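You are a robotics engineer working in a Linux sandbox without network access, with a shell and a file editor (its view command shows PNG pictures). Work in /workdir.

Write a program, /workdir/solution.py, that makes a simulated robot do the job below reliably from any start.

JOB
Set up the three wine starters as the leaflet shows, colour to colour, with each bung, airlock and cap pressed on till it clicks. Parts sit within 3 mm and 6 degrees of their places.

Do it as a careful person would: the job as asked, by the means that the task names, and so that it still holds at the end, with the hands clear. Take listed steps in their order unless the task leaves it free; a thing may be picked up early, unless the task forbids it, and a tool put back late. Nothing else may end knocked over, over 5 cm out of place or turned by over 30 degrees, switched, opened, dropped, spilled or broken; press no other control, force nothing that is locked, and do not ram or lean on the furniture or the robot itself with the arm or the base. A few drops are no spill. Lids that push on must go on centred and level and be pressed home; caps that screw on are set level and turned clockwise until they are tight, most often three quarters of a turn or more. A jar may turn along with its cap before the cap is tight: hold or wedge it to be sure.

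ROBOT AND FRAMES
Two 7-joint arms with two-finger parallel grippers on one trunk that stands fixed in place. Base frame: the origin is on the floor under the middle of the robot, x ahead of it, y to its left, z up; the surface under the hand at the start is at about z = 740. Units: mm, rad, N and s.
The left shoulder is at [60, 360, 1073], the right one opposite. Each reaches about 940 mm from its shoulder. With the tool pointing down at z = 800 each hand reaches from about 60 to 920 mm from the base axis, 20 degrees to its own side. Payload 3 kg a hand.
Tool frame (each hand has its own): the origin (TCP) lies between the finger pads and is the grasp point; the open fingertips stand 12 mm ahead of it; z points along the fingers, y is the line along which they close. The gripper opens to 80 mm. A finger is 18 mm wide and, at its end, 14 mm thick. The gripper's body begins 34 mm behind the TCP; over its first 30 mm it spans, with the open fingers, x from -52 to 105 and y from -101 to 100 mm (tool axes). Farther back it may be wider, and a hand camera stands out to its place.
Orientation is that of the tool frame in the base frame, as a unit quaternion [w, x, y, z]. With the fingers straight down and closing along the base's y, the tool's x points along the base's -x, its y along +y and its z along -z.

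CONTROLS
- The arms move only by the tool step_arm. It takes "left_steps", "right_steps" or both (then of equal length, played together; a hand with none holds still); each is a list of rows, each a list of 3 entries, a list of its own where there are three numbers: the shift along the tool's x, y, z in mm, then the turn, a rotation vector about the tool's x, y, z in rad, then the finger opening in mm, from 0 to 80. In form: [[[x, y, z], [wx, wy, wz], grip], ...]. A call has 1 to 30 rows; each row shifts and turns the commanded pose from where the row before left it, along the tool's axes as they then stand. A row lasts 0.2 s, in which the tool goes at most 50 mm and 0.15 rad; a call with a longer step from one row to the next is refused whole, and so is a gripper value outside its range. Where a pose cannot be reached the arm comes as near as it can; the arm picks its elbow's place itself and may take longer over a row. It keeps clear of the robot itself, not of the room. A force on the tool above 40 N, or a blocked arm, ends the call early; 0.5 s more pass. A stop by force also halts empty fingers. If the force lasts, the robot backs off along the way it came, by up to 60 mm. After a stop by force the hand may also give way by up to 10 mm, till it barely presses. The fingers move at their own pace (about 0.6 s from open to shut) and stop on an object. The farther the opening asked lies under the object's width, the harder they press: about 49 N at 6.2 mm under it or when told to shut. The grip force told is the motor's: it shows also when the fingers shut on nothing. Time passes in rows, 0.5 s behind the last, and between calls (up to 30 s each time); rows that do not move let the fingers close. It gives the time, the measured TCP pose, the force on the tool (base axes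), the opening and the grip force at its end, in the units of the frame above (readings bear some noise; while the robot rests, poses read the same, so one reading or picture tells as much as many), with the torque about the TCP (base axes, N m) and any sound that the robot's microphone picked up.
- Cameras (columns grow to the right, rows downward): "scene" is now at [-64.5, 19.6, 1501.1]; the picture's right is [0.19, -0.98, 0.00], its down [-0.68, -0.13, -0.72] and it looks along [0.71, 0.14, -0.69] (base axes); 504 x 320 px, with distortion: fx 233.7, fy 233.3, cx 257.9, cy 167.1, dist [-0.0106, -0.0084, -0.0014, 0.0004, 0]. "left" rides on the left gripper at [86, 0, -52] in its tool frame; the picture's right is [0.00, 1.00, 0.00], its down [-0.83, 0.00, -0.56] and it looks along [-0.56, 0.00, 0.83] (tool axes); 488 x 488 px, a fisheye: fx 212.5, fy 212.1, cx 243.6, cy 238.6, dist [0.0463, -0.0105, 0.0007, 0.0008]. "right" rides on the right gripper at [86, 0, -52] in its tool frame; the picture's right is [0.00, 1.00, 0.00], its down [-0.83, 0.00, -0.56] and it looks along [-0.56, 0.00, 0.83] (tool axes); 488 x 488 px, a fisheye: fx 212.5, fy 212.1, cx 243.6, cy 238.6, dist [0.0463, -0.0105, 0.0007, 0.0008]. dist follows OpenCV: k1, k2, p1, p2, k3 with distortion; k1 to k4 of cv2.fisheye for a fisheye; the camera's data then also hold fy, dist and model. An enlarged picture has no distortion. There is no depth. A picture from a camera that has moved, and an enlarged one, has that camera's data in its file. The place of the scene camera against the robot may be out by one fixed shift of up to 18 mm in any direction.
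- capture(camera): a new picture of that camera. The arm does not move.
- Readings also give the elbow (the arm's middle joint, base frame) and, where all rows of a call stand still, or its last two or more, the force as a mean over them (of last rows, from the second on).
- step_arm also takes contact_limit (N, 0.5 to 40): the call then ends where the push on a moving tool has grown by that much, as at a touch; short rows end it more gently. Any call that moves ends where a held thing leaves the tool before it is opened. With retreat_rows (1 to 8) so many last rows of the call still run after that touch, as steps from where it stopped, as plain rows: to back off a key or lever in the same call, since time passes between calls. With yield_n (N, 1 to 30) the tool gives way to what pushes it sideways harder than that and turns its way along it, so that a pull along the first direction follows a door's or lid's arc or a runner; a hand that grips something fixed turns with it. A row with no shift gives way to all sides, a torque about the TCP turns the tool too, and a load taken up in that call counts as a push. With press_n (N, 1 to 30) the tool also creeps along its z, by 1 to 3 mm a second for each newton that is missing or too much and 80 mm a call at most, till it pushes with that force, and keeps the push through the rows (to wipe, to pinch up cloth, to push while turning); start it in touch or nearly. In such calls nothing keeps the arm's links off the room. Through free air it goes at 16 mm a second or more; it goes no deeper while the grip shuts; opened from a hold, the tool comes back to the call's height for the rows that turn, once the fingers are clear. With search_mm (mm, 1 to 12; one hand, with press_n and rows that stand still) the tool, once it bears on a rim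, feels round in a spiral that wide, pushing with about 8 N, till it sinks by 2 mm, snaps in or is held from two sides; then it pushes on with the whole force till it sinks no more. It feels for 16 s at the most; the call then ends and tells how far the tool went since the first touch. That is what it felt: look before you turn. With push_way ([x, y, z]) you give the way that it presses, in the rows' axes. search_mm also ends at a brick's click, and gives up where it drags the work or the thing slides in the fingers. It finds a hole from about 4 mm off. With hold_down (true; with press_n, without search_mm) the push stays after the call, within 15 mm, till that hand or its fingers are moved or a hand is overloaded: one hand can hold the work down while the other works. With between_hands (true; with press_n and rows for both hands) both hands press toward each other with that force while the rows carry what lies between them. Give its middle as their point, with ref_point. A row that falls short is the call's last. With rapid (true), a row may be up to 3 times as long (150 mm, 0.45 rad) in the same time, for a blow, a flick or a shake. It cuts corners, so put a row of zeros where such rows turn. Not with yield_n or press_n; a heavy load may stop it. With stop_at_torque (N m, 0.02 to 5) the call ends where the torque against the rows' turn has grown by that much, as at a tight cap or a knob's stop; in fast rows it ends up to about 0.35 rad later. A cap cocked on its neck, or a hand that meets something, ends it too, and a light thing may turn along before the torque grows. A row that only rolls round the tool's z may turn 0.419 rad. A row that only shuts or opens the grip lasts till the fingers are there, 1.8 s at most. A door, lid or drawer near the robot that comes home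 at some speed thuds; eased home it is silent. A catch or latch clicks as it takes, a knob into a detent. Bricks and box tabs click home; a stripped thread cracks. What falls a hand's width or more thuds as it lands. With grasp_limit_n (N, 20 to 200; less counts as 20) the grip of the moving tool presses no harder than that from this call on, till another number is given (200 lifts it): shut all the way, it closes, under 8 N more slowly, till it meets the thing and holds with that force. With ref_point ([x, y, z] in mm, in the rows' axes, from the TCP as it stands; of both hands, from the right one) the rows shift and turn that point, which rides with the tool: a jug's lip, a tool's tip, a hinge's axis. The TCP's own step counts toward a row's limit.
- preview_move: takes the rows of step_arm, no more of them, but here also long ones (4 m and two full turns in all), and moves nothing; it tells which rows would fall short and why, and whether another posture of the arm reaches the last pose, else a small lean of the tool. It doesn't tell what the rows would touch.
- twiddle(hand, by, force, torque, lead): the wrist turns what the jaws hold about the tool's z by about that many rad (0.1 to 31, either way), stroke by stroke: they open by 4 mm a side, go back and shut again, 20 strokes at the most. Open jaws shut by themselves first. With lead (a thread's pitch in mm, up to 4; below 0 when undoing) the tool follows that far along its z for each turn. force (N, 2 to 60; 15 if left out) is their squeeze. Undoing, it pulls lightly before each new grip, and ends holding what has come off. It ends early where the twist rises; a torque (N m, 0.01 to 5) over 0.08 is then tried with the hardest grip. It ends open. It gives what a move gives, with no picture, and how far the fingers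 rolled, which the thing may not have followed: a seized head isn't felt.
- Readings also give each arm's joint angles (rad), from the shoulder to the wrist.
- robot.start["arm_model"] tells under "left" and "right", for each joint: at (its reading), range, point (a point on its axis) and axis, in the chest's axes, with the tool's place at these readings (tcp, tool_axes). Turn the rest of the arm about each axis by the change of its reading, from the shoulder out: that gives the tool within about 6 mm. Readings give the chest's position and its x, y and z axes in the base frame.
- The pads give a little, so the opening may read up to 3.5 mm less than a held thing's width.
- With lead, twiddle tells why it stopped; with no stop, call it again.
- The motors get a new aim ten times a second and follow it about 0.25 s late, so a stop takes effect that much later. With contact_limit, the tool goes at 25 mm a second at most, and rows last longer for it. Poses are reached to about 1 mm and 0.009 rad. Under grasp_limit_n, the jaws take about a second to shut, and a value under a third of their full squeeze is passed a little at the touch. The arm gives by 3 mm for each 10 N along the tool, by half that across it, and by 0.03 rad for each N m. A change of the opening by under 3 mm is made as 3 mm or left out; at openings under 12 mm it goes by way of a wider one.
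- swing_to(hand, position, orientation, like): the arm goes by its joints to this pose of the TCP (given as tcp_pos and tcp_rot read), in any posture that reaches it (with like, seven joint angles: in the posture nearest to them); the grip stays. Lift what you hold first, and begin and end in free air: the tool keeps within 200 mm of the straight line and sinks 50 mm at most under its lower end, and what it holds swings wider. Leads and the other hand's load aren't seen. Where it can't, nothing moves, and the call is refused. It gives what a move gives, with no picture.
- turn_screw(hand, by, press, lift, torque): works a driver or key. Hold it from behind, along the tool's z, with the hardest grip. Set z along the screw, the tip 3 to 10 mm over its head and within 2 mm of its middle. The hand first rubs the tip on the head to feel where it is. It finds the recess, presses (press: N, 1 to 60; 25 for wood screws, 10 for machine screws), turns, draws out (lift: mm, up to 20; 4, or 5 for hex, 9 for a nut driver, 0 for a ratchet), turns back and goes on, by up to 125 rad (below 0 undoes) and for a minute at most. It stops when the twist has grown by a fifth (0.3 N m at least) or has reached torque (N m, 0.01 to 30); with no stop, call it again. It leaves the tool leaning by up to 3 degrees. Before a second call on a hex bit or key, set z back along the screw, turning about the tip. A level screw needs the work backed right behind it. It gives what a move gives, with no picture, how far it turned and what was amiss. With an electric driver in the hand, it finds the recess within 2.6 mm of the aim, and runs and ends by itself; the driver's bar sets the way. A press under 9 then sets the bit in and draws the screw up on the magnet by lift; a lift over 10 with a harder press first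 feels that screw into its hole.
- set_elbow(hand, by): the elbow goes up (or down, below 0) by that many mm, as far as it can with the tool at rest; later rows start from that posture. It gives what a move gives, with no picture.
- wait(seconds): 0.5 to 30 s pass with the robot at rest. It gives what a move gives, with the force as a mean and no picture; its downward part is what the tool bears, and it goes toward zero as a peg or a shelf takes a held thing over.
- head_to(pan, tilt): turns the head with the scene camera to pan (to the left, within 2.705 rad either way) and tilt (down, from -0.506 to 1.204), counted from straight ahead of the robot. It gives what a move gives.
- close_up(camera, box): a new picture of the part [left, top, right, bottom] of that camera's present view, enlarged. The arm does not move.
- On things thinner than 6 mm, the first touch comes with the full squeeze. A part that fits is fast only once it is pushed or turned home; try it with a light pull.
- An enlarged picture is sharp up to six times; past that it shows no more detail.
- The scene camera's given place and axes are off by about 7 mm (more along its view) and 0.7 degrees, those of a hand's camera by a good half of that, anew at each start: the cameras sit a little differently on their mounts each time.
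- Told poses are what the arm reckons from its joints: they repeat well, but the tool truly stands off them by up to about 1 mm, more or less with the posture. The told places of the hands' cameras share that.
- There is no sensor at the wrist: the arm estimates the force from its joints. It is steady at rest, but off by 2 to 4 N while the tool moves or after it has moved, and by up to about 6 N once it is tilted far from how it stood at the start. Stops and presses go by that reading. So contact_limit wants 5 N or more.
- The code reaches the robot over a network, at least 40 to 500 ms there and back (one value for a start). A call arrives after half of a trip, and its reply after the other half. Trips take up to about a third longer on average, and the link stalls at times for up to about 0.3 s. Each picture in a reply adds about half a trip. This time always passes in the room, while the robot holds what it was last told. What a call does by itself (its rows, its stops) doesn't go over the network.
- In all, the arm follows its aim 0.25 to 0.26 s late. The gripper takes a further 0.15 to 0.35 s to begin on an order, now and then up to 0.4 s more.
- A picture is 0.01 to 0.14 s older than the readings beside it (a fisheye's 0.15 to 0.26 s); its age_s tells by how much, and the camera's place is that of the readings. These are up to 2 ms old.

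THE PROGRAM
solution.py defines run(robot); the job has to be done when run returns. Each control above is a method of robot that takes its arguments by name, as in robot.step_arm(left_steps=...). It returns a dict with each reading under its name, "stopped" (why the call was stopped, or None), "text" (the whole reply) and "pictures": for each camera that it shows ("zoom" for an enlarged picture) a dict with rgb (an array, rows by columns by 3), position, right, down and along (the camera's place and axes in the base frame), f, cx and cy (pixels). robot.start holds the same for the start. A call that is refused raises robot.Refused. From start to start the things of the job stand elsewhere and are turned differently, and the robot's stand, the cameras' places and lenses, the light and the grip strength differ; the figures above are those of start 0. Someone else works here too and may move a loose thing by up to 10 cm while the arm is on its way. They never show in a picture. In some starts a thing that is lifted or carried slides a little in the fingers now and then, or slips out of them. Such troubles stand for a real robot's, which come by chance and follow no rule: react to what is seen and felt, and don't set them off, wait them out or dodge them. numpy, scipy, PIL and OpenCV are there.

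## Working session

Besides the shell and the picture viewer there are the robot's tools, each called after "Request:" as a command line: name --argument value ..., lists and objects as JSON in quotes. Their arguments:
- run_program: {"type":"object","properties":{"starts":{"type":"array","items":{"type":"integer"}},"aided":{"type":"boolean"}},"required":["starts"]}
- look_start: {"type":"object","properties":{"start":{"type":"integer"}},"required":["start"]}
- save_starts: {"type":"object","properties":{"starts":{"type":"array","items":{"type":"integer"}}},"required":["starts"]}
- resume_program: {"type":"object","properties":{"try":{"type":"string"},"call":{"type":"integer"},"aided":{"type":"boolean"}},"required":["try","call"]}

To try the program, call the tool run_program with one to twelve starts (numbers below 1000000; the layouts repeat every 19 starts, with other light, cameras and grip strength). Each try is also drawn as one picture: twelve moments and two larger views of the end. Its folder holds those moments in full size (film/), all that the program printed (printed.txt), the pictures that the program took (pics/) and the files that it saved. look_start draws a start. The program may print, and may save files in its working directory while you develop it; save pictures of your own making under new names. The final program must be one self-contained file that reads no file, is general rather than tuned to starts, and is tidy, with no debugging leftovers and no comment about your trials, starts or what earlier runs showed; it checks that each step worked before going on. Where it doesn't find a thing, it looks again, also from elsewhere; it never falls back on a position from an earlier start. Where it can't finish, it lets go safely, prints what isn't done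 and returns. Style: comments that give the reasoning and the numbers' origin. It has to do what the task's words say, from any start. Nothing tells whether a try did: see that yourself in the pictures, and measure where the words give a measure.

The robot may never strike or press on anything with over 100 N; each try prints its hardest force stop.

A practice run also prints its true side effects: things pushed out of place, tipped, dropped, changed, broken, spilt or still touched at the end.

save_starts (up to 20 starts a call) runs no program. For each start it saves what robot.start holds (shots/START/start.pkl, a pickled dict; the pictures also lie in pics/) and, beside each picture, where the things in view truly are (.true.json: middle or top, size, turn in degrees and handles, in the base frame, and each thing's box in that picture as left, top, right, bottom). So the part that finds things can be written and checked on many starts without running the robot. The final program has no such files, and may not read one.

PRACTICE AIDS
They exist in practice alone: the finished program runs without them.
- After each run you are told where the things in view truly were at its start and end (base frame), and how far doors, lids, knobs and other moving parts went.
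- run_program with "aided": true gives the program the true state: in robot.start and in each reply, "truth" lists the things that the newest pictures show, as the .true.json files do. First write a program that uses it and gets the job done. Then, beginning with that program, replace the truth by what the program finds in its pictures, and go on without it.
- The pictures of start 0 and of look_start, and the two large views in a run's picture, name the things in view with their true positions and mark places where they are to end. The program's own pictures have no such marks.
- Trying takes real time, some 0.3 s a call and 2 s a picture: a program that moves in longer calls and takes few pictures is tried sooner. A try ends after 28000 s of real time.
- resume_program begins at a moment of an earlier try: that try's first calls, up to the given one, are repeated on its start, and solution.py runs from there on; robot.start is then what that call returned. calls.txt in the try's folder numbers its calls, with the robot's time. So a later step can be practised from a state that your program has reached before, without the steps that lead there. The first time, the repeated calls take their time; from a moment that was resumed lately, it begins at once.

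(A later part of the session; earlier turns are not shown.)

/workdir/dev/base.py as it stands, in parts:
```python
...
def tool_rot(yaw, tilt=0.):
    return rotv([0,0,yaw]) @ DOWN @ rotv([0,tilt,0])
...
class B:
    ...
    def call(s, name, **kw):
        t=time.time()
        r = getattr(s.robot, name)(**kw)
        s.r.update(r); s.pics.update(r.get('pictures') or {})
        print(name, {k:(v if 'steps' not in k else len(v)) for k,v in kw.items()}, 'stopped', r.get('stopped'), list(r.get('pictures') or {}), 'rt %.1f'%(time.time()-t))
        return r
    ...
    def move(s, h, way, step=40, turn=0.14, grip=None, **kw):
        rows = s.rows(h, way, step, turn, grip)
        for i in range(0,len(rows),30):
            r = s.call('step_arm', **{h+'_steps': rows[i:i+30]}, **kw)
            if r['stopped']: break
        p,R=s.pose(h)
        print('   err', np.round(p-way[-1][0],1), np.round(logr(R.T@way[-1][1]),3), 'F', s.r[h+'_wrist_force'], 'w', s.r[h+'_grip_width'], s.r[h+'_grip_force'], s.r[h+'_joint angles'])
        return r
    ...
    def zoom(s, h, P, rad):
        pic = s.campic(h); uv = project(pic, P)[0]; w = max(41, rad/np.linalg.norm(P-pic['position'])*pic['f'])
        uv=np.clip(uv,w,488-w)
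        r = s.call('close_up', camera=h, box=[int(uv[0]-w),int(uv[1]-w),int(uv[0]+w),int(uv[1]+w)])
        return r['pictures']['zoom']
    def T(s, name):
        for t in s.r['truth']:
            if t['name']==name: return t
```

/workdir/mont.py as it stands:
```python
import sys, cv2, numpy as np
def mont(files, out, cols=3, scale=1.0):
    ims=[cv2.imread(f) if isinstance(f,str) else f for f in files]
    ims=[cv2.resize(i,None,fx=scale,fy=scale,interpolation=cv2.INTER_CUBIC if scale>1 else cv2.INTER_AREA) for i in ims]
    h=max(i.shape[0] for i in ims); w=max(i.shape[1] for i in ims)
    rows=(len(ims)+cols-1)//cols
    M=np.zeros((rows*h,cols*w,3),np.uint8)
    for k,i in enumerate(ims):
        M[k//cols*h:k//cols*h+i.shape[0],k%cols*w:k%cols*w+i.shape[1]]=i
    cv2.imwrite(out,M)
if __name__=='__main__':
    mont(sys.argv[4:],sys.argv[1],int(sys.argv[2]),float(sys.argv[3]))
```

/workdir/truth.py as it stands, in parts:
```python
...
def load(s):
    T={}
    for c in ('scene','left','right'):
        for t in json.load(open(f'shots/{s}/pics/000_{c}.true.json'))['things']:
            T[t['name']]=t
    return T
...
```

```bash
cd /workdir; d=$(ls -d runs/* | tail -1); cat $d/printed.txt; ls $d/pics; head -20 $d/calls.txt | cut -c1-200
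```

```text
step_arm {'left_steps': 6} stopped None [] rt 3.6
   err [-0.6  0.5  0. ] [-0.004  0.    -0.002] F [0.7, 0.5, 0.3] w 80.1 0.0 [0.058, -0.113, -0.136, 2.258, -0.016, 0.997, -0.072]
time: 1.9
left_tcp_pos: [559.4, 400.5, 1050.0]
left_tcp_rot: [0.0, 0.001, 1.0, -0.002]
left_wrist_force: [0.7, 0.5, 0.3]
left_torque: [0.12, 0.05, 0.03]
left_grip_width: 80.1
left_grip_force: 0.0
left_joint angles: [0.058, -0.113, -0.136, 2.258, -0.016, 0.997, -0.072]
left_elbow: [105.9, 368.9, 1396.2]
right_tcp_pos: [606.6, -292.5, 1072.4]
right_tcp_rot: [0.001, -0.001, 1.0, 0.0]
right_wrist_force: [-0.4, 0.2, 0.5]
right_torque: [0.13, -0.06, -0.03]
right_grip_width: 80.1
right_grip_force: 0.1
right_joint angles: [0.091, 0.009, 0.033, 2.054, 0.0, 1.077, 0.122]
right_elbow: [145.0, -349.9, 1387.9]
left joints allow a turn about the tool's z of: [3.491, -2.094]
chest position: [-0.2, -0.1, 1072.9]
chest axes: [[1.0, 0.0, 0.0002], [0.0, 1.0, 0.0001], [-0.0002, -0.0001, 1.0]]
head pan, tilt: [0.194, 0.761]
dict_keys(['stopped', 'text', 'time', 'left_tcp_pos', 'left_tcp_rot', 'left_wrist_force', 'left_torque', 'left_grip_width', 'left_grip_force', 'left_joint angles', 'left_elbow', 'right_tcp_pos', 'right_tcp_rot', 'right_wrist_force', 'right_torque', 'right_grip_width', 'right_grip_force', 'right_joint angles', 'right_elbow', "left joints allow a turn about the tool's z of", 'chest position', 'chest axes', 'head pan, tilt', 'truth', 'pictures'])
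preview_move {'left_steps': 4} stopped None [] rt 1.0
{'stopped': None, 'text': 'left hand would fall short: row 4 (row 4: the arm is stretched; short by 59.0 mm and 0.0 rad; no clear posture reaches the last pose from here)', 'left hand would fall short': 'row 4 (row 4: the arm is stretched; short by 59.0 mm and 0.0 rad; no clear posture reaches the last pose from here)', 'truth': [{'name': 'bottle warming block', 'centre': [619.0, 134.0, 770.0], 'size': [298.0, 96.0, 60.0], 'yaw': -93.0, 'tilt': 0, 'foot_top_z': [740.0, 800.0]}, {'name': 'damson starter bottle', 'centre': [839.0, 176.0, 800.0], 'size': [56.0, 56.0, 120.0], 'yaw': -88.0, 'tilt': 0, 'foot_top_z': [740.0, 860.0]}, {'name': 'elderflower starter bottle', 'centre': [625.0, 453.0, 800.0], 'size': [56.0, 56.0, 120.0], 'yaw': -47.0, 'tilt': 0, 'foot_top_z': [740.0, 860.0]}, {'name': 'bilberry starter bottle', 'centre': [736.0, 85.0, 800.0], 'size': [56.0, 56.0, 120.0], 'yaw': 55.0, 'tilt': 0, 'foot_top_z': [740.0, 860.0]}, {'name': 'dial thermometer', 'centre': [803.0, -147.0, 764.0], 'size': [36.0, 36.0, 48.0], 'yaw': -101.0, 'tilt': 180, 'foot_top_z': [740.0, 788.0]}, {'name': 'red bung', 'centre': [598.0, -184.0, 779.0], 'size': [36.0, 36.0, 27.0], 'yaw': -63.0, 'tilt': 0, 'foot_top_z': [766.0, 793.0]}, {'name': 'red airlock', 'centre': [625.0, -112.0, 799.0], 'size': [30.0, 30.0, 78.0], 'yaw': -63.0, 'tilt': 0, 'foot_top_z': [760.0, 838.0]}, {'name': 'red airlock cap', 'centre': [717.0, 250.0, 748.0], 'size': [37.0, 36.0, 16.0], 'yaw': -77.0, 'tilt': 0, 'foot_top_z': [740.0, 756.0]}, {'name': 'yellow bung', 'centre': [551.0, -91.0, 779.0], 'size': [36.0, 36.0, 27.0], 'yaw': -63.0, 'tilt': 0, 'foot_top_z': [766.0, 793.0]}, {'name': 'yellow airlock', 'centre': [648.0, -159.0, 799.0], 'size': [30.0, 30.0, 78.0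], 'yaw': -63.0, 'tilt': 0, 'foot_top_z': [760.0, 838.0]}, {'name': 'yellow airlock cap', 'centre': [810.0, 487.0, 748.0], 'size': [37.0, 36.0, 16.0], 'yaw': 164.0, 'tilt': 0, 'foot_top_z': [740.0, 756.0]}, {'name': 'blue bung', 'centre': [575.0, -138.0, 779.0], 'size': [36.0, 36.0, 27.0], 'yaw': -63.0, 'tilt': 0, 'foot_top_z': [766.0, 793.0]}, {'name': 'blue airlock', 'centre': [601.0, -66.0, 799.0], 'size': [30.0, 30.0, 78.0], 'yaw': -63.0, 'tilt': 0, 'foot_top_z': [760.0, 838.0]}, {'name': 'blue airlock cap', 'centre': [786.0, 331.0, 748.0], 'size': [37.0, 36.0, 16.0], 'yaw': -72.0, 'tilt': 0, 'foot_top_z': [740.0, 756.0]}, {'name': 'draining block', 'centre': [612.0, -148.0, 760.0], 'size': [200.0, 100.0, 40.0], 'yaw': -63.0, 'tilt': 0, 'foot_top_z': [740.0, 780.0]}], 'pictures': {}}
preview_move {'left_steps': 6} stopped None [] rt 0.6
{'stopped': None, 'text': 'every row is in reach', 'every row is in reach': '', 'truth': [{'name': 'bottle warming block', 'centre': [619.0, 134.0, 770.0], 'size': [298.0, 96.0, 60.0], 'yaw': -93.0, 'tilt': 0, 'foot_top_z': [740.0, 800.0]}, {'name': 'damson starter bottle', 'centre': [839.0, 176.0, 800.0], 'size': [56.0, 56.0, 120.0], 'yaw': -88.0, 'tilt': 0, 'foot_top_z': [740.0, 860.0]}, {'name': 'elderflower starter bottle', 'centre': [625.0, 453.0, 800.0], 'size': [56.0, 56.0, 120.0], 'yaw': -47.0, 'tilt': 0, 'foot_top_z': [740.0, 860.0]}, {'name': 'bilberry starter bottle', 'centre': [736.0, 85.0, 800.0], 'size': [56.0, 56.0, 120.0], 'yaw': 55.0, 'tilt': 0, 'foot_top_z': [740.0, 860.0]}, {'name': 'dial thermometer', 'centre': [803.0, -147.0, 764.0], 'size': [36.0, 36.0, 48.0], 'yaw': -101.0, 'tilt': 180, 'foot_top_z': [740.0, 788.0]}, {'name': 'red bung', 'centre': [598.0, -184.0, 779.0], 'size': [36.0, 36.0, 27.0], 'yaw': -63.0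, 'tilt': 0, 'foot_top_z': [766.0, 793.0]}, {'name': 'red airlock', 'centre': [625.0, -112.0, 799.0], 'size': [30.0, 30.0, 78.0], 'yaw': -63.0, 'tilt': 0, 'foot_top_z': [760.0, 838.0]}, {'name': 'red airlock cap', 'centre': [717.0, 250.0, 748.0], 'size': [37.0, 36.0, 16.0], 'yaw': -77.0, 'tilt': 0, 'foot_top_z': [740.0, 756.0]}, {'name': 'yellow bung', 'centre': [551.0, -91.0, 779.0], 'size': [36.0, 36.0, 27.0], 'yaw': -63.0, 'tilt': 0, 'foot_top_z': [766.0, 793.0]}, {'name': 'yellow airlock', 'centre': [648.0, -159.0, 799.0], 'size': [30.0, 30.0, 78.0], 'yaw': -63.0, 'tilt': 0, 'foot_top_z': [760.0, 838.0]}, {'name': 'yellow airlock cap', 'centre': [810.0, 487.0, 748.0], 'size': [37.0, 36.0, 16.0], 'yaw': 164.0, 'tilt': 0, 'foot_top_z': [740.0, 756.0]}, {'name': 'blue bung', 'centre': [575.0, -138.0, 779.0], 'size': [36.0, 36.0, 27.0], 'yaw': -63.0, 'tilt': 0, 'foot_top_z': [766.0, 793.0]}, {'name': 'blue airlock', 'centre': [601.0, -66.0, 799.0], 'size': [30.0, 30.0, 78.0], 'yaw': -63.0, 'tilt': 0, 'foot_top_z': [760.0, 838.0]}, {'name': 'blue airlock cap', 'centre': [786.0, 331.0, 748.0], 'size': [37.0, 36.0, 16.0], 'yaw': -72.0, 'tilt': 0, 'foot_top_z': [740.0, 756.0]}, {'name': 'draining block', 'centre': [612.0, -148.0, 760.0], 'size': [200.0, 100.0, 40.0], 'yaw': -63.0, 'tilt': 0, 'foot_top_z': [740.0, 780.0]}], 'pictures': {}}
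preview_move {'left_steps': 6} stopped None [] rt 1.1
{'stopped': None, 'text': 'every row is in reach', 'every row is in reach': '', 'truth': [{'name': 'bottle warming block', 'centre': [619.0, 134.0, 770.0], 'size': [298.0, 96.0, 60.0], 'yaw': -93.0, 'tilt': 0, 'foot_top_z': [740.0, 800.0]}, {'name': 'damson starter bottle', 'centre': [839.0, 176.0, 800.0], 'size': [56.0, 56.0, 120.0], 'yaw': -88.0, 'tilt': 0, 'foot_top_z': [740.0, 860.0]}, {'name': 'elderflower starter bottle', 'centre': [625.0, 453.0, 800.0], 'size': [56.0, 56.0, 120.0], 'yaw': -47.0, 'tilt': 0, 'foot_top_z': [740.0, 860.0]}, {'name': 'bilberry starter bottle', 'centre': [736.0, 85.0, 800.0], 'size': [56.0, 56.0, 120.0], 'yaw': 55.0, 'tilt': 0, 'foot_top_z': [740.0, 860.0]}, {'name': 'dial thermometer', 'centre': [803.0, -147.0, 764.0], 'size': [36.0, 36.0, 48.0], 'yaw': -101.0, 'tilt': 180, 'foot_top_z': [740.0, 788.0]}, {'name': 'red bung', 'centre': [598.0, -184.0, 779.0], 'size': [36.0, 36.0, 27.0], 'yaw': -63.0, 'tilt': 0, 'foot_top_z': [766.0, 793.0]}, {'name': 'red airlock', 'centre': [625.0, -112.0, 799.0], 'size': [30.0, 30.0, 78.0], 'yaw': -63.0, 'tilt': 0, 'foot_top_z': [760.0, 838.0]}, {'name': 'red airlock cap', 'centre': [717.0, 250.0, 748.0], 'size': [37.0, 36.0, 16.0], 'yaw': -77.0, 'tilt': 0, 'foot_top_z': [740.0, 756.0]}, {'name': 'yellow bung', 'centre': [551.0, -91.0, 779.0], 'size': [36.0, 36.0, 27.0], 'yaw': -63.0, 'tilt': 0, 'foot_top_z': [766.0, 793.0]}, {'name': 'yellow airlock', 'centre': [648.0, -159.0, 799.0], 'size': [30.0, 30.0, 78.0], 'yaw': -63.0, 'tilt': 0, 'foot_top_z': [760.0, 838.0]}, {'name': 'yellow airlock cap', 'centre': [810.0, 487.0, 748.0], 'size': [37.0, 36.0, 16.0], 'yaw': 164.0, 'tilt': 0, 'foot_top_z': [740.0, 756.0]}, {'name': 'blue bung', 'centre': [575.0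, -138.0, 779.0], 'size': [36.0, 36.0, 27.0], 'yaw': -63.0, 'tilt': 0, 'foot_top_z': [766.0, 793.0]}, {'name': 'blue airlock', 'centre': [601.0, -66.0, 799.0], 'size': [30.0, 30.0, 78.0], 'yaw': -63.0, 'tilt': 0, 'foot_top_z': [760.0, 838.0]}, {'name': 'blue airlock cap', 'centre': [786.0, 331.0, 748.0], 'size': [37.0, 36.0, 16.0], 'yaw': -72.0, 'tilt': 0, 'foot_top_z': [740.0, 756.0]}, {'name': 'draining block', 'centre': [612.0, -148.0, 760.0], 'size': [200.0, 100.0, 40.0], 'yaw': -63.0, 'tilt': 0, 'foot_top_z': [740.0, 780.0]}], 'pictures': {}}
preview_move {'left_steps': 7} stopped None [] rt 2.0
{'stopped': None, 'text': 'left hand would fall short: row 6, 7 (row 6: the arm would meet the other arm; short by 54.0 mm and 0.0 rad; no clear posture reaches the last pose from here)', 'left hand would fall short': 'row 6, 7 (row 6: the arm would meet the other arm; short by 54.0 mm and 0.0 rad; no clear posture reaches the last pose from here)', 'truth': [{'name': 'bottle warming block', 'centre': [619.0, 134.0, 770.0], 'size': [298.0, 96.0, 60.0], 'yaw': -93.0, 'tilt': 0, 'foot_top_z': [740.0, 800.0]}, {'name': 'damson starter bottle', 'centre': [839.0, 176.0, 800.0], 'size': [56.0, 56.0, 120.0], 'yaw': -88.0, 'tilt': 0, 'foot_top_z': [740.0, 860.0]}, {'name': 'elderflower starter bottle', 'centre': [625.0, 453.0, 800.0], 'size': [56.0, 56.0, 120.0], 'yaw': -47.0, 'tilt': 0, 'foot_top_z': [740.0, 860.0]}, {'name': 'bilberry starter bottle', 'centre': [736.0, 85.0, 800.0], 'size': [56.0, 56.0, 120.0], 'yaw': 55.0, 'tilt': 0, 'foot_top_z': [740.0, 860.0]}, {'name': 'dial thermometer', 'centre': [803.0, -147.0, 764.0], 'size': [36.0, 36.0, 48.0], 'yaw': -101.0, 'tilt': 180, 'foot_top_z': [740.0, 788.0]}, {'name': 'red bung', 'centre': [598.0, -184.0, 779.0], 'size': [36.0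, 36.0, 27.0], 'yaw': -63.0, 'tilt': 0, 'foot_top_z': [766.0, 793.0]}, {'name': 'red airlock', 'centre': [625.0, -112.0, 799.0], 'size': [30.0, 30.0, 78.0], 'yaw': -63.0, 'tilt': 0, 'foot_top_z': [760.0, 838.0]}, {'name': 'red airlock cap', 'centre': [717.0, 250.0, 748.0], 'size': [37.0, 36.0, 16.0], 'yaw': -77.0, 'tilt': 0, 'foot_top_z': [740.0, 756.0]}, {'name': 'yellow bung', 'centre': [551.0, -91.0, 779.0], 'size': [36.0, 36.0, 27.0], 'yaw': -63.0, 'tilt': 0, 'foot_top_z': [766.0, 793.0]}, {'name': 'yellow airlock', 'centre': [648.0, -159.0, 799.0], 'size': [30.0, 30.0, 78.0], 'yaw': -63.0, 'tilt': 0, 'foot_top_z': [760.0, 838.0]}, {'name': 'yellow airlock cap', 'centre': [810.0, 487.0, 748.0], 'size': [37.0, 36.0, 16.0], 'yaw': 164.0, 'tilt': 0, 'foot_top_z': [740.0, 756.0]}, {'name': 'blue bung', 'centre': [575.0, -138.0, 779.0], 'size': [36.0, 36.0, 27.0], 'yaw': -63.0, 'tilt': 0, 'foot_top_z': [766.0, 793.0]}, {'name': 'blue airlock', 'centre': [601.0, -66.0, 799.0], 'size': [30.0, 30.0, 78.0], 'yaw': -63.0, 'tilt': 0, 'foot_top_z': [760.0, 838.0]}, {'name': 'blue airlock cap', 'centre': [786.0, 331.0, 748.0], 'size': [37.0, 36.0, 16.0], 'yaw': -72.0, 'tilt': 0, 'foot_top_z': [740.0, 756.0]}, {'name': 'draining block', 'centre': [612.0, -148.0, 760.0], 'size': [200.0, 100.0, 40.0], 'yaw': -63.0, 'tilt': 0, 'foot_top_z': [740.0, 780.0]}], 'pictures': {}}
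capture {'camera': 'left'} stopped None ['left'] rt 3.1
dict_keys(['stopped', 'text', 'taken', 'truth', 'pictures']) taken
step_arm {'left_steps': 5} stopped None [] rt 4.2
   err [ 0.7  0.3 -0.3] [0. 0. 0.] F [-0.2, -0.4, -0.5] w 80.1 0.1 [-0.002, 0.281, -0.166, 2.124, 0.068, 0.744, -0.209]
capture {'camera': 'left'} stopped None ['left'] rt 2.7
close_up {'camera': 'left', 'box': [154, 121, 331, 298]} stopped None ['zoom'] rt 2.4
step_arm {'left_steps': 2} stopped None [] rt 2.4
   err [-0.4 -0.9  0.3] [0.    0.004 0.   ] F [0.0, -1.2, -0.1] w 80.1 0.0 [-0.002, 0.168, -0.175, 2.354, 0.051, 0.62, -0.216]
close_up {'camera': 'left', 'box': [164, 193, 325, 354]} stopped None ['zoom'] rt 1.8
step_arm {'right_steps': 10} stopped None [] rt 5.4
   err [0.7 0.  0.4] [0.    0.002 0.   ] F [0.8, 0.4, 1.6] w 80.1 0.0 [0.244, 0.904, 0.063, 1.306, -0.061, 0.932, 0.319]
capture {'camera': 'right'} stopped None ['right'] rt 2.8
close_up {'camera': 'right', 'box': [193, 221, 294, 322]} stopped None ['zoom'] rt 2.0
step_arm {'right_steps': 10} stopped None [] rt 5.8
   err [-0.8 -0.2 -0.4] [0.    0.    0.002] F [-1.7, 0.4, 0.6] w 80.1 0.1 [0.312, 0.442, 0.106, 1.963, -0.068, 0.738, 0.457]
capture {'camera': 'right'} stopped None ['right'] rt 1.6
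close_up {'camera': 'right', 'box': [115, 100, 371, 356]} stopped None ['zoom'] rt 2.1
close_up {'camera': 'right', 'box': [186, 171, 301, 286]} stopped None ['zoom'] rt 1.9
step_arm {'right_steps': 7} stopped None [] rt 4.5
   err [-0.1 -0.5  0. ] [0.002 0.002 0.002] F [0.1, 0.9, 0.6] w 80.1 0.0 [0.052, -0.082, -0.033, 2.363, 0.0, 0.859, 0.017]
step_arm {'left_steps': 12} stopped None [] rt 7.6
   err [ 1.2  0.  -1. ] [0.004 0.002 0.002] F [-0.5, 0.3, -0.5] w 80.1 0.0 [0.323, 0.356, 0.063, 2.007, -0.037, 0.78, 0.41]
capture {'camera': 'left'} stopped None ['left'] rt 2.0
close_up {'camera': 'left', 'box': [87, 40, 398, 352]} stopped None ['zoom'] rt 2.0
close_up {'camera': 'left', 'box': [88, 136, 212, 260]} stopped None ['zoom'] rt 2.1
000_left.json
000_left.png
000_right.json
000_right.png
000_scene.json
000_scene.png
006_left.json
006_left.png
009_left.json
009_left.png
010_zoom.json
010_zoom.png
012_zoom.json
012_zoom.png
015_right.json
015_right.png
016_zoom.json
016_zoom.png
018_right.json
018_right.png
019_zoom.json
019_zoom.png
020_zoom.json
020_zoom.png
024_left.json
024_left.png
025_zoom.json
025_zoom.png
026_zoom.json
026_zoom.png
1 1.9 s step_arm
2 2.2 s preview_move
3 2.4 s preview_move
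4 2.8 s preview_move
5 3.1 s preview_move
6 3.4 s capture
7 5.4 s step_arm
8 5.7 s capture
9 6.1 s close_up
10 7.4 s step_arm
11 7.7 s close_up
12 10.7 s step_arm
13 11.0 s capture
14 11.4 s close_up
15 14.3 s step_arm
16 14.6 s capture
17 15.0 s close_up
18 15.5 s close_up
19 17.9 s step_arm
20 21.1 s step_arm
```

```bash
cd /workdir; d=runs/005_start0/pics; python3 mont.py /tmp/m.png 4 1.0 $d/009_left.png $d/010_zoom.png $d/012_zoom.png $d/015_right.png $d/016_zoom.png $d/018_right.png $d/019_zoom.png $d/020_zoom.png $d/024_left.png $d/025_zoom.png $d/026_zoom.png; cat $d/010_zoom.json
```

```text
{"position": [540.1, 454.1, 972.0], "right": [-0.0, 1.0, -0.0001], "down": [0.8273, 0.0001, 0.5619], "along": [0.5619, -0.0001, -0.8273], "f": 502.3, "cx": 247.3, "cy": 330.6, "age_s": 0.204}
```

View /tmp/m.png

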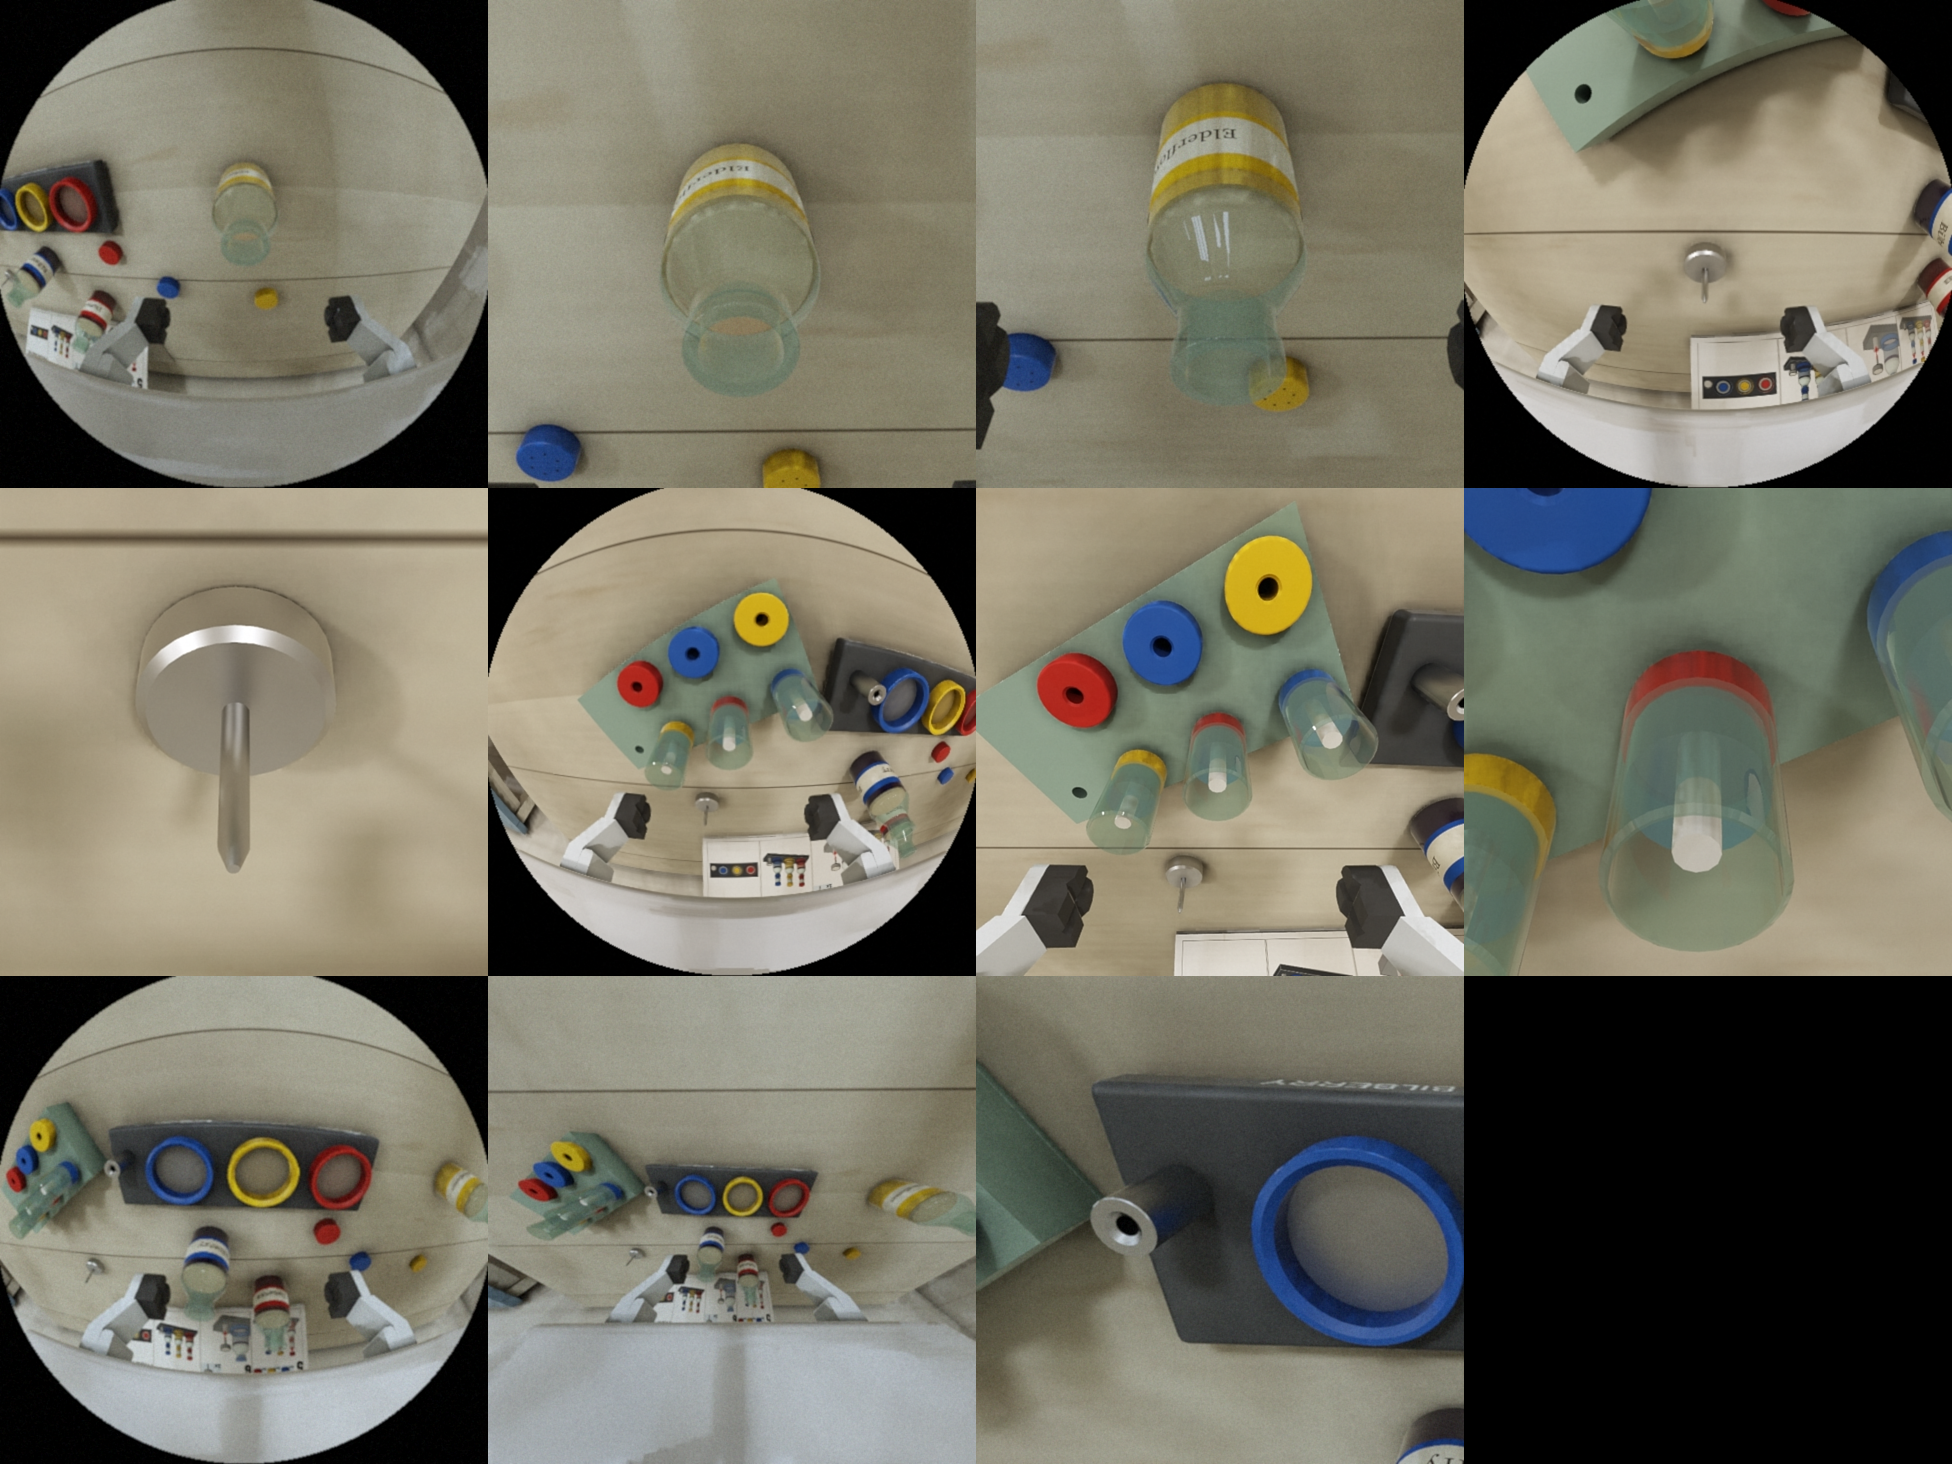

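```bash
cd /workdir; sed -i "s/^        print(name, {k.*$/        s.log.append((name,{k:v for k,v in r.items() if k not in ('pictures','text')}))/" dev/base.py
sed -i "s/^        print('   err'.*$/        print('  ',h,'stop',r['stopped'],'err', np.round(p-way[-1][0],1), 'F', s.r[h+'_wrist_force'], 'w', s.r[h+'_grip_width'], s.r[h+'_grip_force'])/" dev/base.py
cat > dev/e2.py <<'EOF'
def run(robot):
    b=B(robot); T={t['name']:np.array(t['centre']) for t in robot.start['truth']}
    # the right hand as the left camera and the scene camera see it
    b.move('right',[([560,-150,1000],tool_rot(0))])
    b.move('left',[([500,250,1080],tool_rot(0)),([500,170,1050],tool_rot(-1.2,-0.9))])
    b.call('capture',camera='left'); b.zoom('left',np.array([560,-150,1060.]),170)
    b.move('right',[([560,-150,1000],tool_rot(1.57))])
    b.zoom('left',np.array([560,-150,1060.]),170)
    b.move('right',[([550,-400,1050],tool_rot(0))])
    P=T['bottle warming block']
    b.move('left',[([500,200,1050],tool_rot(0))])
    for yaw in (0,1.2,-1.2,-2.4):
        R=tool_rot(yaw); c=R@[86,0,-52]; al=R@[-.4,0,.92]
        b.move('left',[(P-al*270-c,R)])
        b.call('capture',camera='left'); b.zoom('left',P,150)
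    b.move('left',[([500,200,1050],tool_rot(0))])
    # low side views
    R=tool_rot(0,-0.7)
    b.move('left',[([470,100,950],R),([470,60,860],R)])
    b.zoom('left',np.array([612,20,780.]),60); b.zoom('left',T['bilberry starter bottle'],70)
    P=T['elderflower starter bottle']
    b.move('left',[([470,100,950],R),([500,453,950],R),([500,453,860],R)])
    b.zoom('left',P,70)
    b.move('left',[([500,453,1000],R)])
    b.move('left',[(P+[0,0,160],tool_rot(0)),(P+[0,0,46],tool_rot(0))])
    b.zoom('left',P+[0,0,20],70)
    b.move('left',[(P+[0,0,46],tool_rot(0))],grip=0)
    b.call('capture',camera='left'); b.zoom('left',P+[0,0,20],70)
    b.move('left',[(P+[0,0,100],tool_rot(0))])
    print(b.T('elderflower starter bottle'))
    b.call('capture',camera='left'); print(b.T('elderflower starter bottle'))
    print(b.call('wait',seconds=1)['left_wrist_force'])
    pickle.dump(b.log,open('log.pkl','wb'))
EOF
cat dev/base.py dev/e2.py > solution.py; python3 -c "
import sys; sys.path.insert(0,'dev'); from base import *; print(tool_rot(0,-0.7))"
```

```text
[[-0.76484219  0.          0.64421769]
 [ 0.          1.          0.        ]
 [-0.64421769  0.         -0.76484219]]
```

Request:
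run_program --starts '[0]' --aided true

```text
start 0: the program ran to its end; ended at 55 s after 35 calls; force stops 0; side effects: none; picture: runs/006_start0/film.png
truly, at the start (base frame, mm): bottle warming block middle [619.0, 134.0, 770.0], turned -93.0 degrees; damson starter bottle middle [839.0, 176.0, 800.0], turned -88.0 degrees; elderflower starter bottle middle [625.0, 453.0, 800.0], turned -47.0 degrees; bilberry starter bottle middle [736.0, 85.0, 800.0], turned 55.0 degrees; dial thermometer middle [803.0, -147.0, 764.0], turned -101.0 degrees; red bung middle [598.0, -184.0, 779.0], turned -63.0 degrees; red airlock middle [625.0, -112.0, 799.0], turned -63.0 degrees; red airlock cap middle [717.0, 250.0, 748.0], turned -77.0 degrees; yellow bung middle [551.0, -91.0, 779.0], turned -63.0 degrees; yellow airlock middle [648.0, -159.0, 799.0], turned -63.0 degrees; yellow airlock cap middle [810.0, 487.0, 748.0], turned 164.0 degrees; blue bung middle [575.0, -138.0, 779.0], turned -63.0 degrees; blue airlock middle [601.0, -66.0, 799.0], turned -63.0 degrees; blue airlock cap middle [786.0, 331.0, 748.0], turned -72.0 degrees; draining block middle [612.0, -148.0, 760.0], turned -63.0 degrees
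truly, at the end (base frame, mm): bottle warming block middle [619.0, 134.0, 770.0], turned -93.0 degrees; damson starter bottle middle [839.0, 176.0, 800.0], turned -88.0 degrees; elderflower starter bottle middle [625.0, 453.0, 800.0], turned -47.0 degrees; bilberry starter bottle middle [736.0, 85.0, 800.0], turned 55.0 degrees; dial thermometer middle [803.0, -147.0, 764.0], turned -101.0 degrees; red bung middle [598.0, -184.0, 779.0], turned -63.0 degrees; red airlock middle [625.0, -112.0, 799.0], turned -63.0 degrees; red airlock cap middle [717.0, 250.0, 748.0], turned -77.0 degrees; yellow bung middle [551.0, -91.0, 779.0], turned -63.0 degrees; yellow airlock middle [648.0, -159.0, 799.0], turned -63.0 degrees; yellow airlock cap middle [810.0, 487.0, 748.0], turned 164.0 degrees; blue bung middle [575.0, -138.0, 779.0], turned -63.0 degrees; blue airlock middle [601.0, -66.0, 799.0], turned -63.0 degrees; blue airlock cap middle [786.0, 331.0, 748.0], turned -72.0 degrees; draining block middle [612.0, -148.0, 760.0], turned -63.0 degrees
   right stop None err [-0.2  0.8 -0.5] F [-0.5, 0.4, 0.4] w 80.1 0.0
   left stop None err [ 0.7 -0.6 -0.6] F [-0.8, 0.1, -1.1] w 80.1 0.0
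   right stop None err [0.3 0.3 0.1] F [-0.2, 0.1, 0.7] w 80.1 0.1
   right stop None err [-0.7 -0.3  0. ] F [-0.7, 0.8, 0.6] w 80.1 0.0
   left stop None err [-0.4 -0.4  0.4] F [1.2, -1.9, -0.5] w 80.1 0.0
   left stop None err [-0.2 -0.4  1.2] F [0.1, -0.6, -0.4] w 80.1 0.1
   left stop None err [-0.2  0.3 -1.3] F [-0.2, 1.0, 0.5] w 80.1 0.1
   left stop None err [-0.   0.1  1. ] F [0.2, 0.0, -0.4] w 80.1 0.1
   left stop None err [ 1.  -0.3  0.1] F [0.9, -0.5, 0.4] w 80.1 0.2
   left stop None err [-0.6  0.6 -0.2] F [-0.4, -1.6, 0.5] w 80.1 0.2
   left stop None err [-1.1 -0.3 -0.2] F [-0.4, -0.1, 0.2] w 80.1 0.0
   left stop None err [ 1.3  0.1 26.4] F [0.4, 0.3, 0.0] w 80.1 0.0
   left stop None err [-0.2  0.4 -0.4] F [1.1, 0.3, -0.8] w 80.1 0.1
   left stop None err [-84.3   0.  140.2] F [0.7, 0.8, -0.6] w 80.1 0.1
   left stop None err [-79.4   0.4 128.2] F [0.1, 0.7, -0.2] w 0.0 37.8
   left stop None err [-78.    0.7  71.5] F [0.6, 0.5, -0.4] w 0.0 37.4
{'name': 'elderflower starter bottle', 'centre': [625.0, 453.0, 800.0], 'size': [56.0, 56.0, 120.0], 'yaw': -47.0, 'tilt': 0, 'foot_top_z': [740.0, 860.0]}
{'name': 'elderflower starter bottle', 'centre': [625.0, 453.0, 800.0], 'size': [56.0, 56.0, 120.0], 'yaw': -47.0, 'tilt': 0, 'foot_top_z': [740.0, 860.0]}
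[0.3, 0.6, 0.0]
```

```bash
cd /workdir; d=$(ls -d runs/* | tail -1); ls $d $d/pics | tr '\n' ' '; python3 mont.py /tmp/m.png 4 1.0 $(ls $d/pics/*zoom.png)
```

```text
runs/006_start0: calls.txt film film.png log.pkl pics printed.txt solution.py  runs/006_start0/pics: 000_left.json 000_left.png 000_right.json 000_right.png 000_scene.json 000_scene.png 004_left.json 004_left.png 005_zoom.json 005_zoom.png 007_zoom.json 007_zoom.png 013_left.json 013_left.png 014_zoom.json 014_zoom.png 016_left.json 016_left.png 017_zoom.json 017_zoom.png 020_left.json 020_left.png 021_zoom.json 021_zoom.png 023_left.json 023_left.png 024_zoom.json 024_zoom.png 028_zoom.json 028_zoom.png 029_zoom.json 029_zoom.png 032_zoom.json 032_zoom.png 035_zoom.json 035_zoom.png 038_left.json 038_left.png 039_zoom.json 039_zoom.png 041_left.json 041_left.png 
```

View /tmp/m.png

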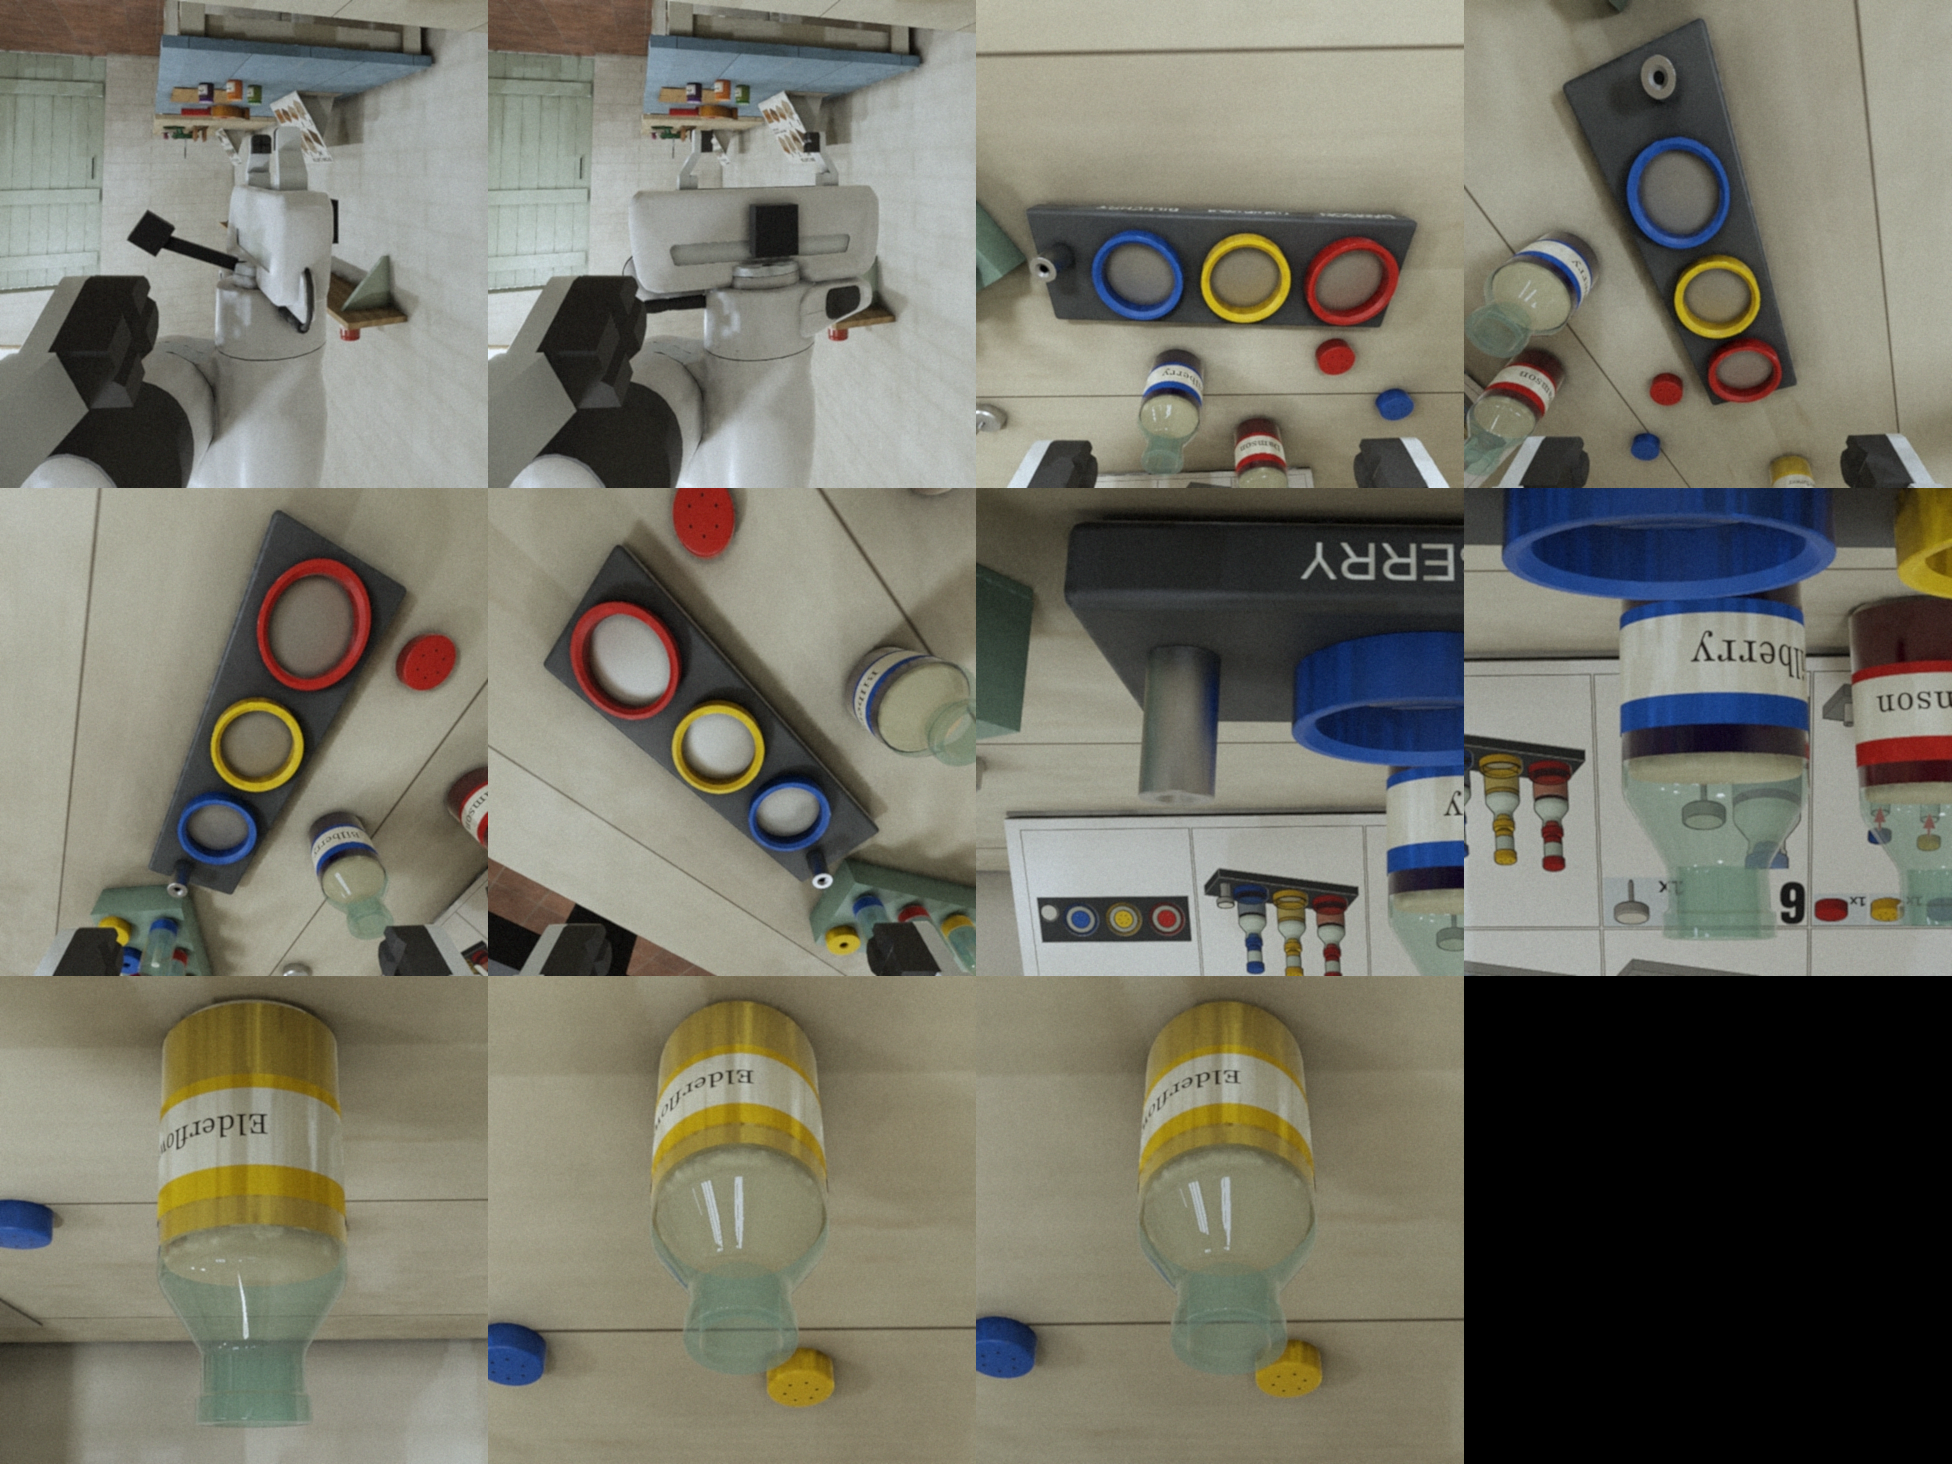

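```bash
cd /workdir; python3 -c "
import pickle
for n,r in pickle.load(open('runs/006_start0/log.pkl','rb')):
    if n=='step_arm': print(r['time'], r['left_tcp_pos'], r['left_joint angles'], r['left_elbow'], {k:v for k,v in r.items() if k not in ('truth','time','stopped') and not k.startswith(('left_','right_','chest','head','left joints','right joints'))})
"; python3 mont.py /tmp/m.png 2 2 runs/006_start0/pics/00[57]_zoom.png
```

```text
1.7 [495.8, 188.0, 1066.9] [0.251, -0.23, 0.119, 2.337, 0.031, 1.033, 0.351] [64.9, 348.8, 1399.0] {}
5.0 [500.7, 169.4, 1049.4] [1.077, -0.431, -0.747, 2.637, 1.077, 0.438, -1.829] [73.1, 454.0, 1385.0] {}
9.1 [500.8, 169.8, 1049.3] [1.075, -0.431, -0.745, 2.637, 1.075, 0.438, -1.824] [73.1, 454.0, 1385.0] {}
12.8 [500.5, 170.4, 1049.5] [1.073, -0.431, -0.744, 2.637, 1.073, 0.436, -1.822] [71.8, 454.0, 1384.9] {}
15.8 [499.6, 199.6, 1050.4] [0.255, -0.213, 0.093, 2.365, 0.023, 0.99, 0.337] [71.2, 348.9, 1399.0] {}
18.1 [596.8, 133.6, 967.6] [0.279, 0.223, 0.124, 2.063, -0.033, 0.857, 0.417] [201.0, 308.9, 1363.1] {}
22.4 [610.8, 113.8, 965.1] [0.419, 0.281, 0.002, 1.983, -0.002, 0.876, 1.621] [212.1, 292.0, 1354.1] {}
27.7 [611.0, 154.6, 967.4] [0.117, 0.246, 0.25, 2.037, -0.077, 0.869, -0.791] [211.2, 321.9, 1359.9] {}
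31.1 [636.2, 148.6, 966.5] [-0.005, 0.332, 0.384, 1.934, -0.162, 0.908, -1.936] [235.0, 330.0, 1347.0] {}
36.3 [499.4, 200.6, 1049.8] [0.019, -0.227, 0.318, 2.368, 0.086, 0.99, 0.283] [65.0, 334.0, 1398.9] {}
39.1 [468.9, 59.7, 859.8] [-1.208, -0.789, 1.855, 2.573, -0.775, -0.284, 1.754] [49.0, 106.9, 1279.2] {}
44.3 [501.3, 453.1, 886.4] [-1.236, 0.316, 0.944, 2.873, 0.0, -0.571, -0.407] [170.8, 474.0, 1357.9] {'left hand out of reach, approached as far as the arm can': 'row 15 (row 15: joint 6 at its end (1 is at the shoulder); short by 26.0 mm and 0.0 rad)'}
46.5 [499.8, 453.4, 999.6] [-1.37, -0.209, 0.798, 2.66, -1.524, -0.482, 1.147] [116.2, 339.1, 1393.9] {}
48.6 [540.7, 453.0, 986.2] [-2.37, -0.264, 1.915, 2.189, -2.281, -0.569, 2.077] [191.9, 340.2, 1371.1] {'left hand out of reach, approached as far as the arm can': 'row 3 (row 3: joint 6, 7 at its end (1 is at the shoulder); short by 22.0 mm and 0.122 rad)'}
50.5 [545.6, 453.4, 974.2] [-2.463, -0.293, 2.011, 2.169, -2.272, -0.565, 2.077] [204.1, 339.9, 1365.1] {'left hand out of reach, approached as far as the arm can': 'row 1 (row 1: joint 6, 7 at its end (1 is at the shoulder); short by 21.0 mm and 0.07 rad)'}
52.3 [547.0, 453.7, 971.5] [-2.473, -0.298, 2.019, 2.169, -2.258, -0.565, 2.063] [206.0, 339.0, 1363.8] {'left hand out of reach, approached as far as the arm can': 'row 1 (row 1: joint 6, 7 at its end (1 is at the shoulder); short by 25.0 mm and 0.105 rad)'}
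```

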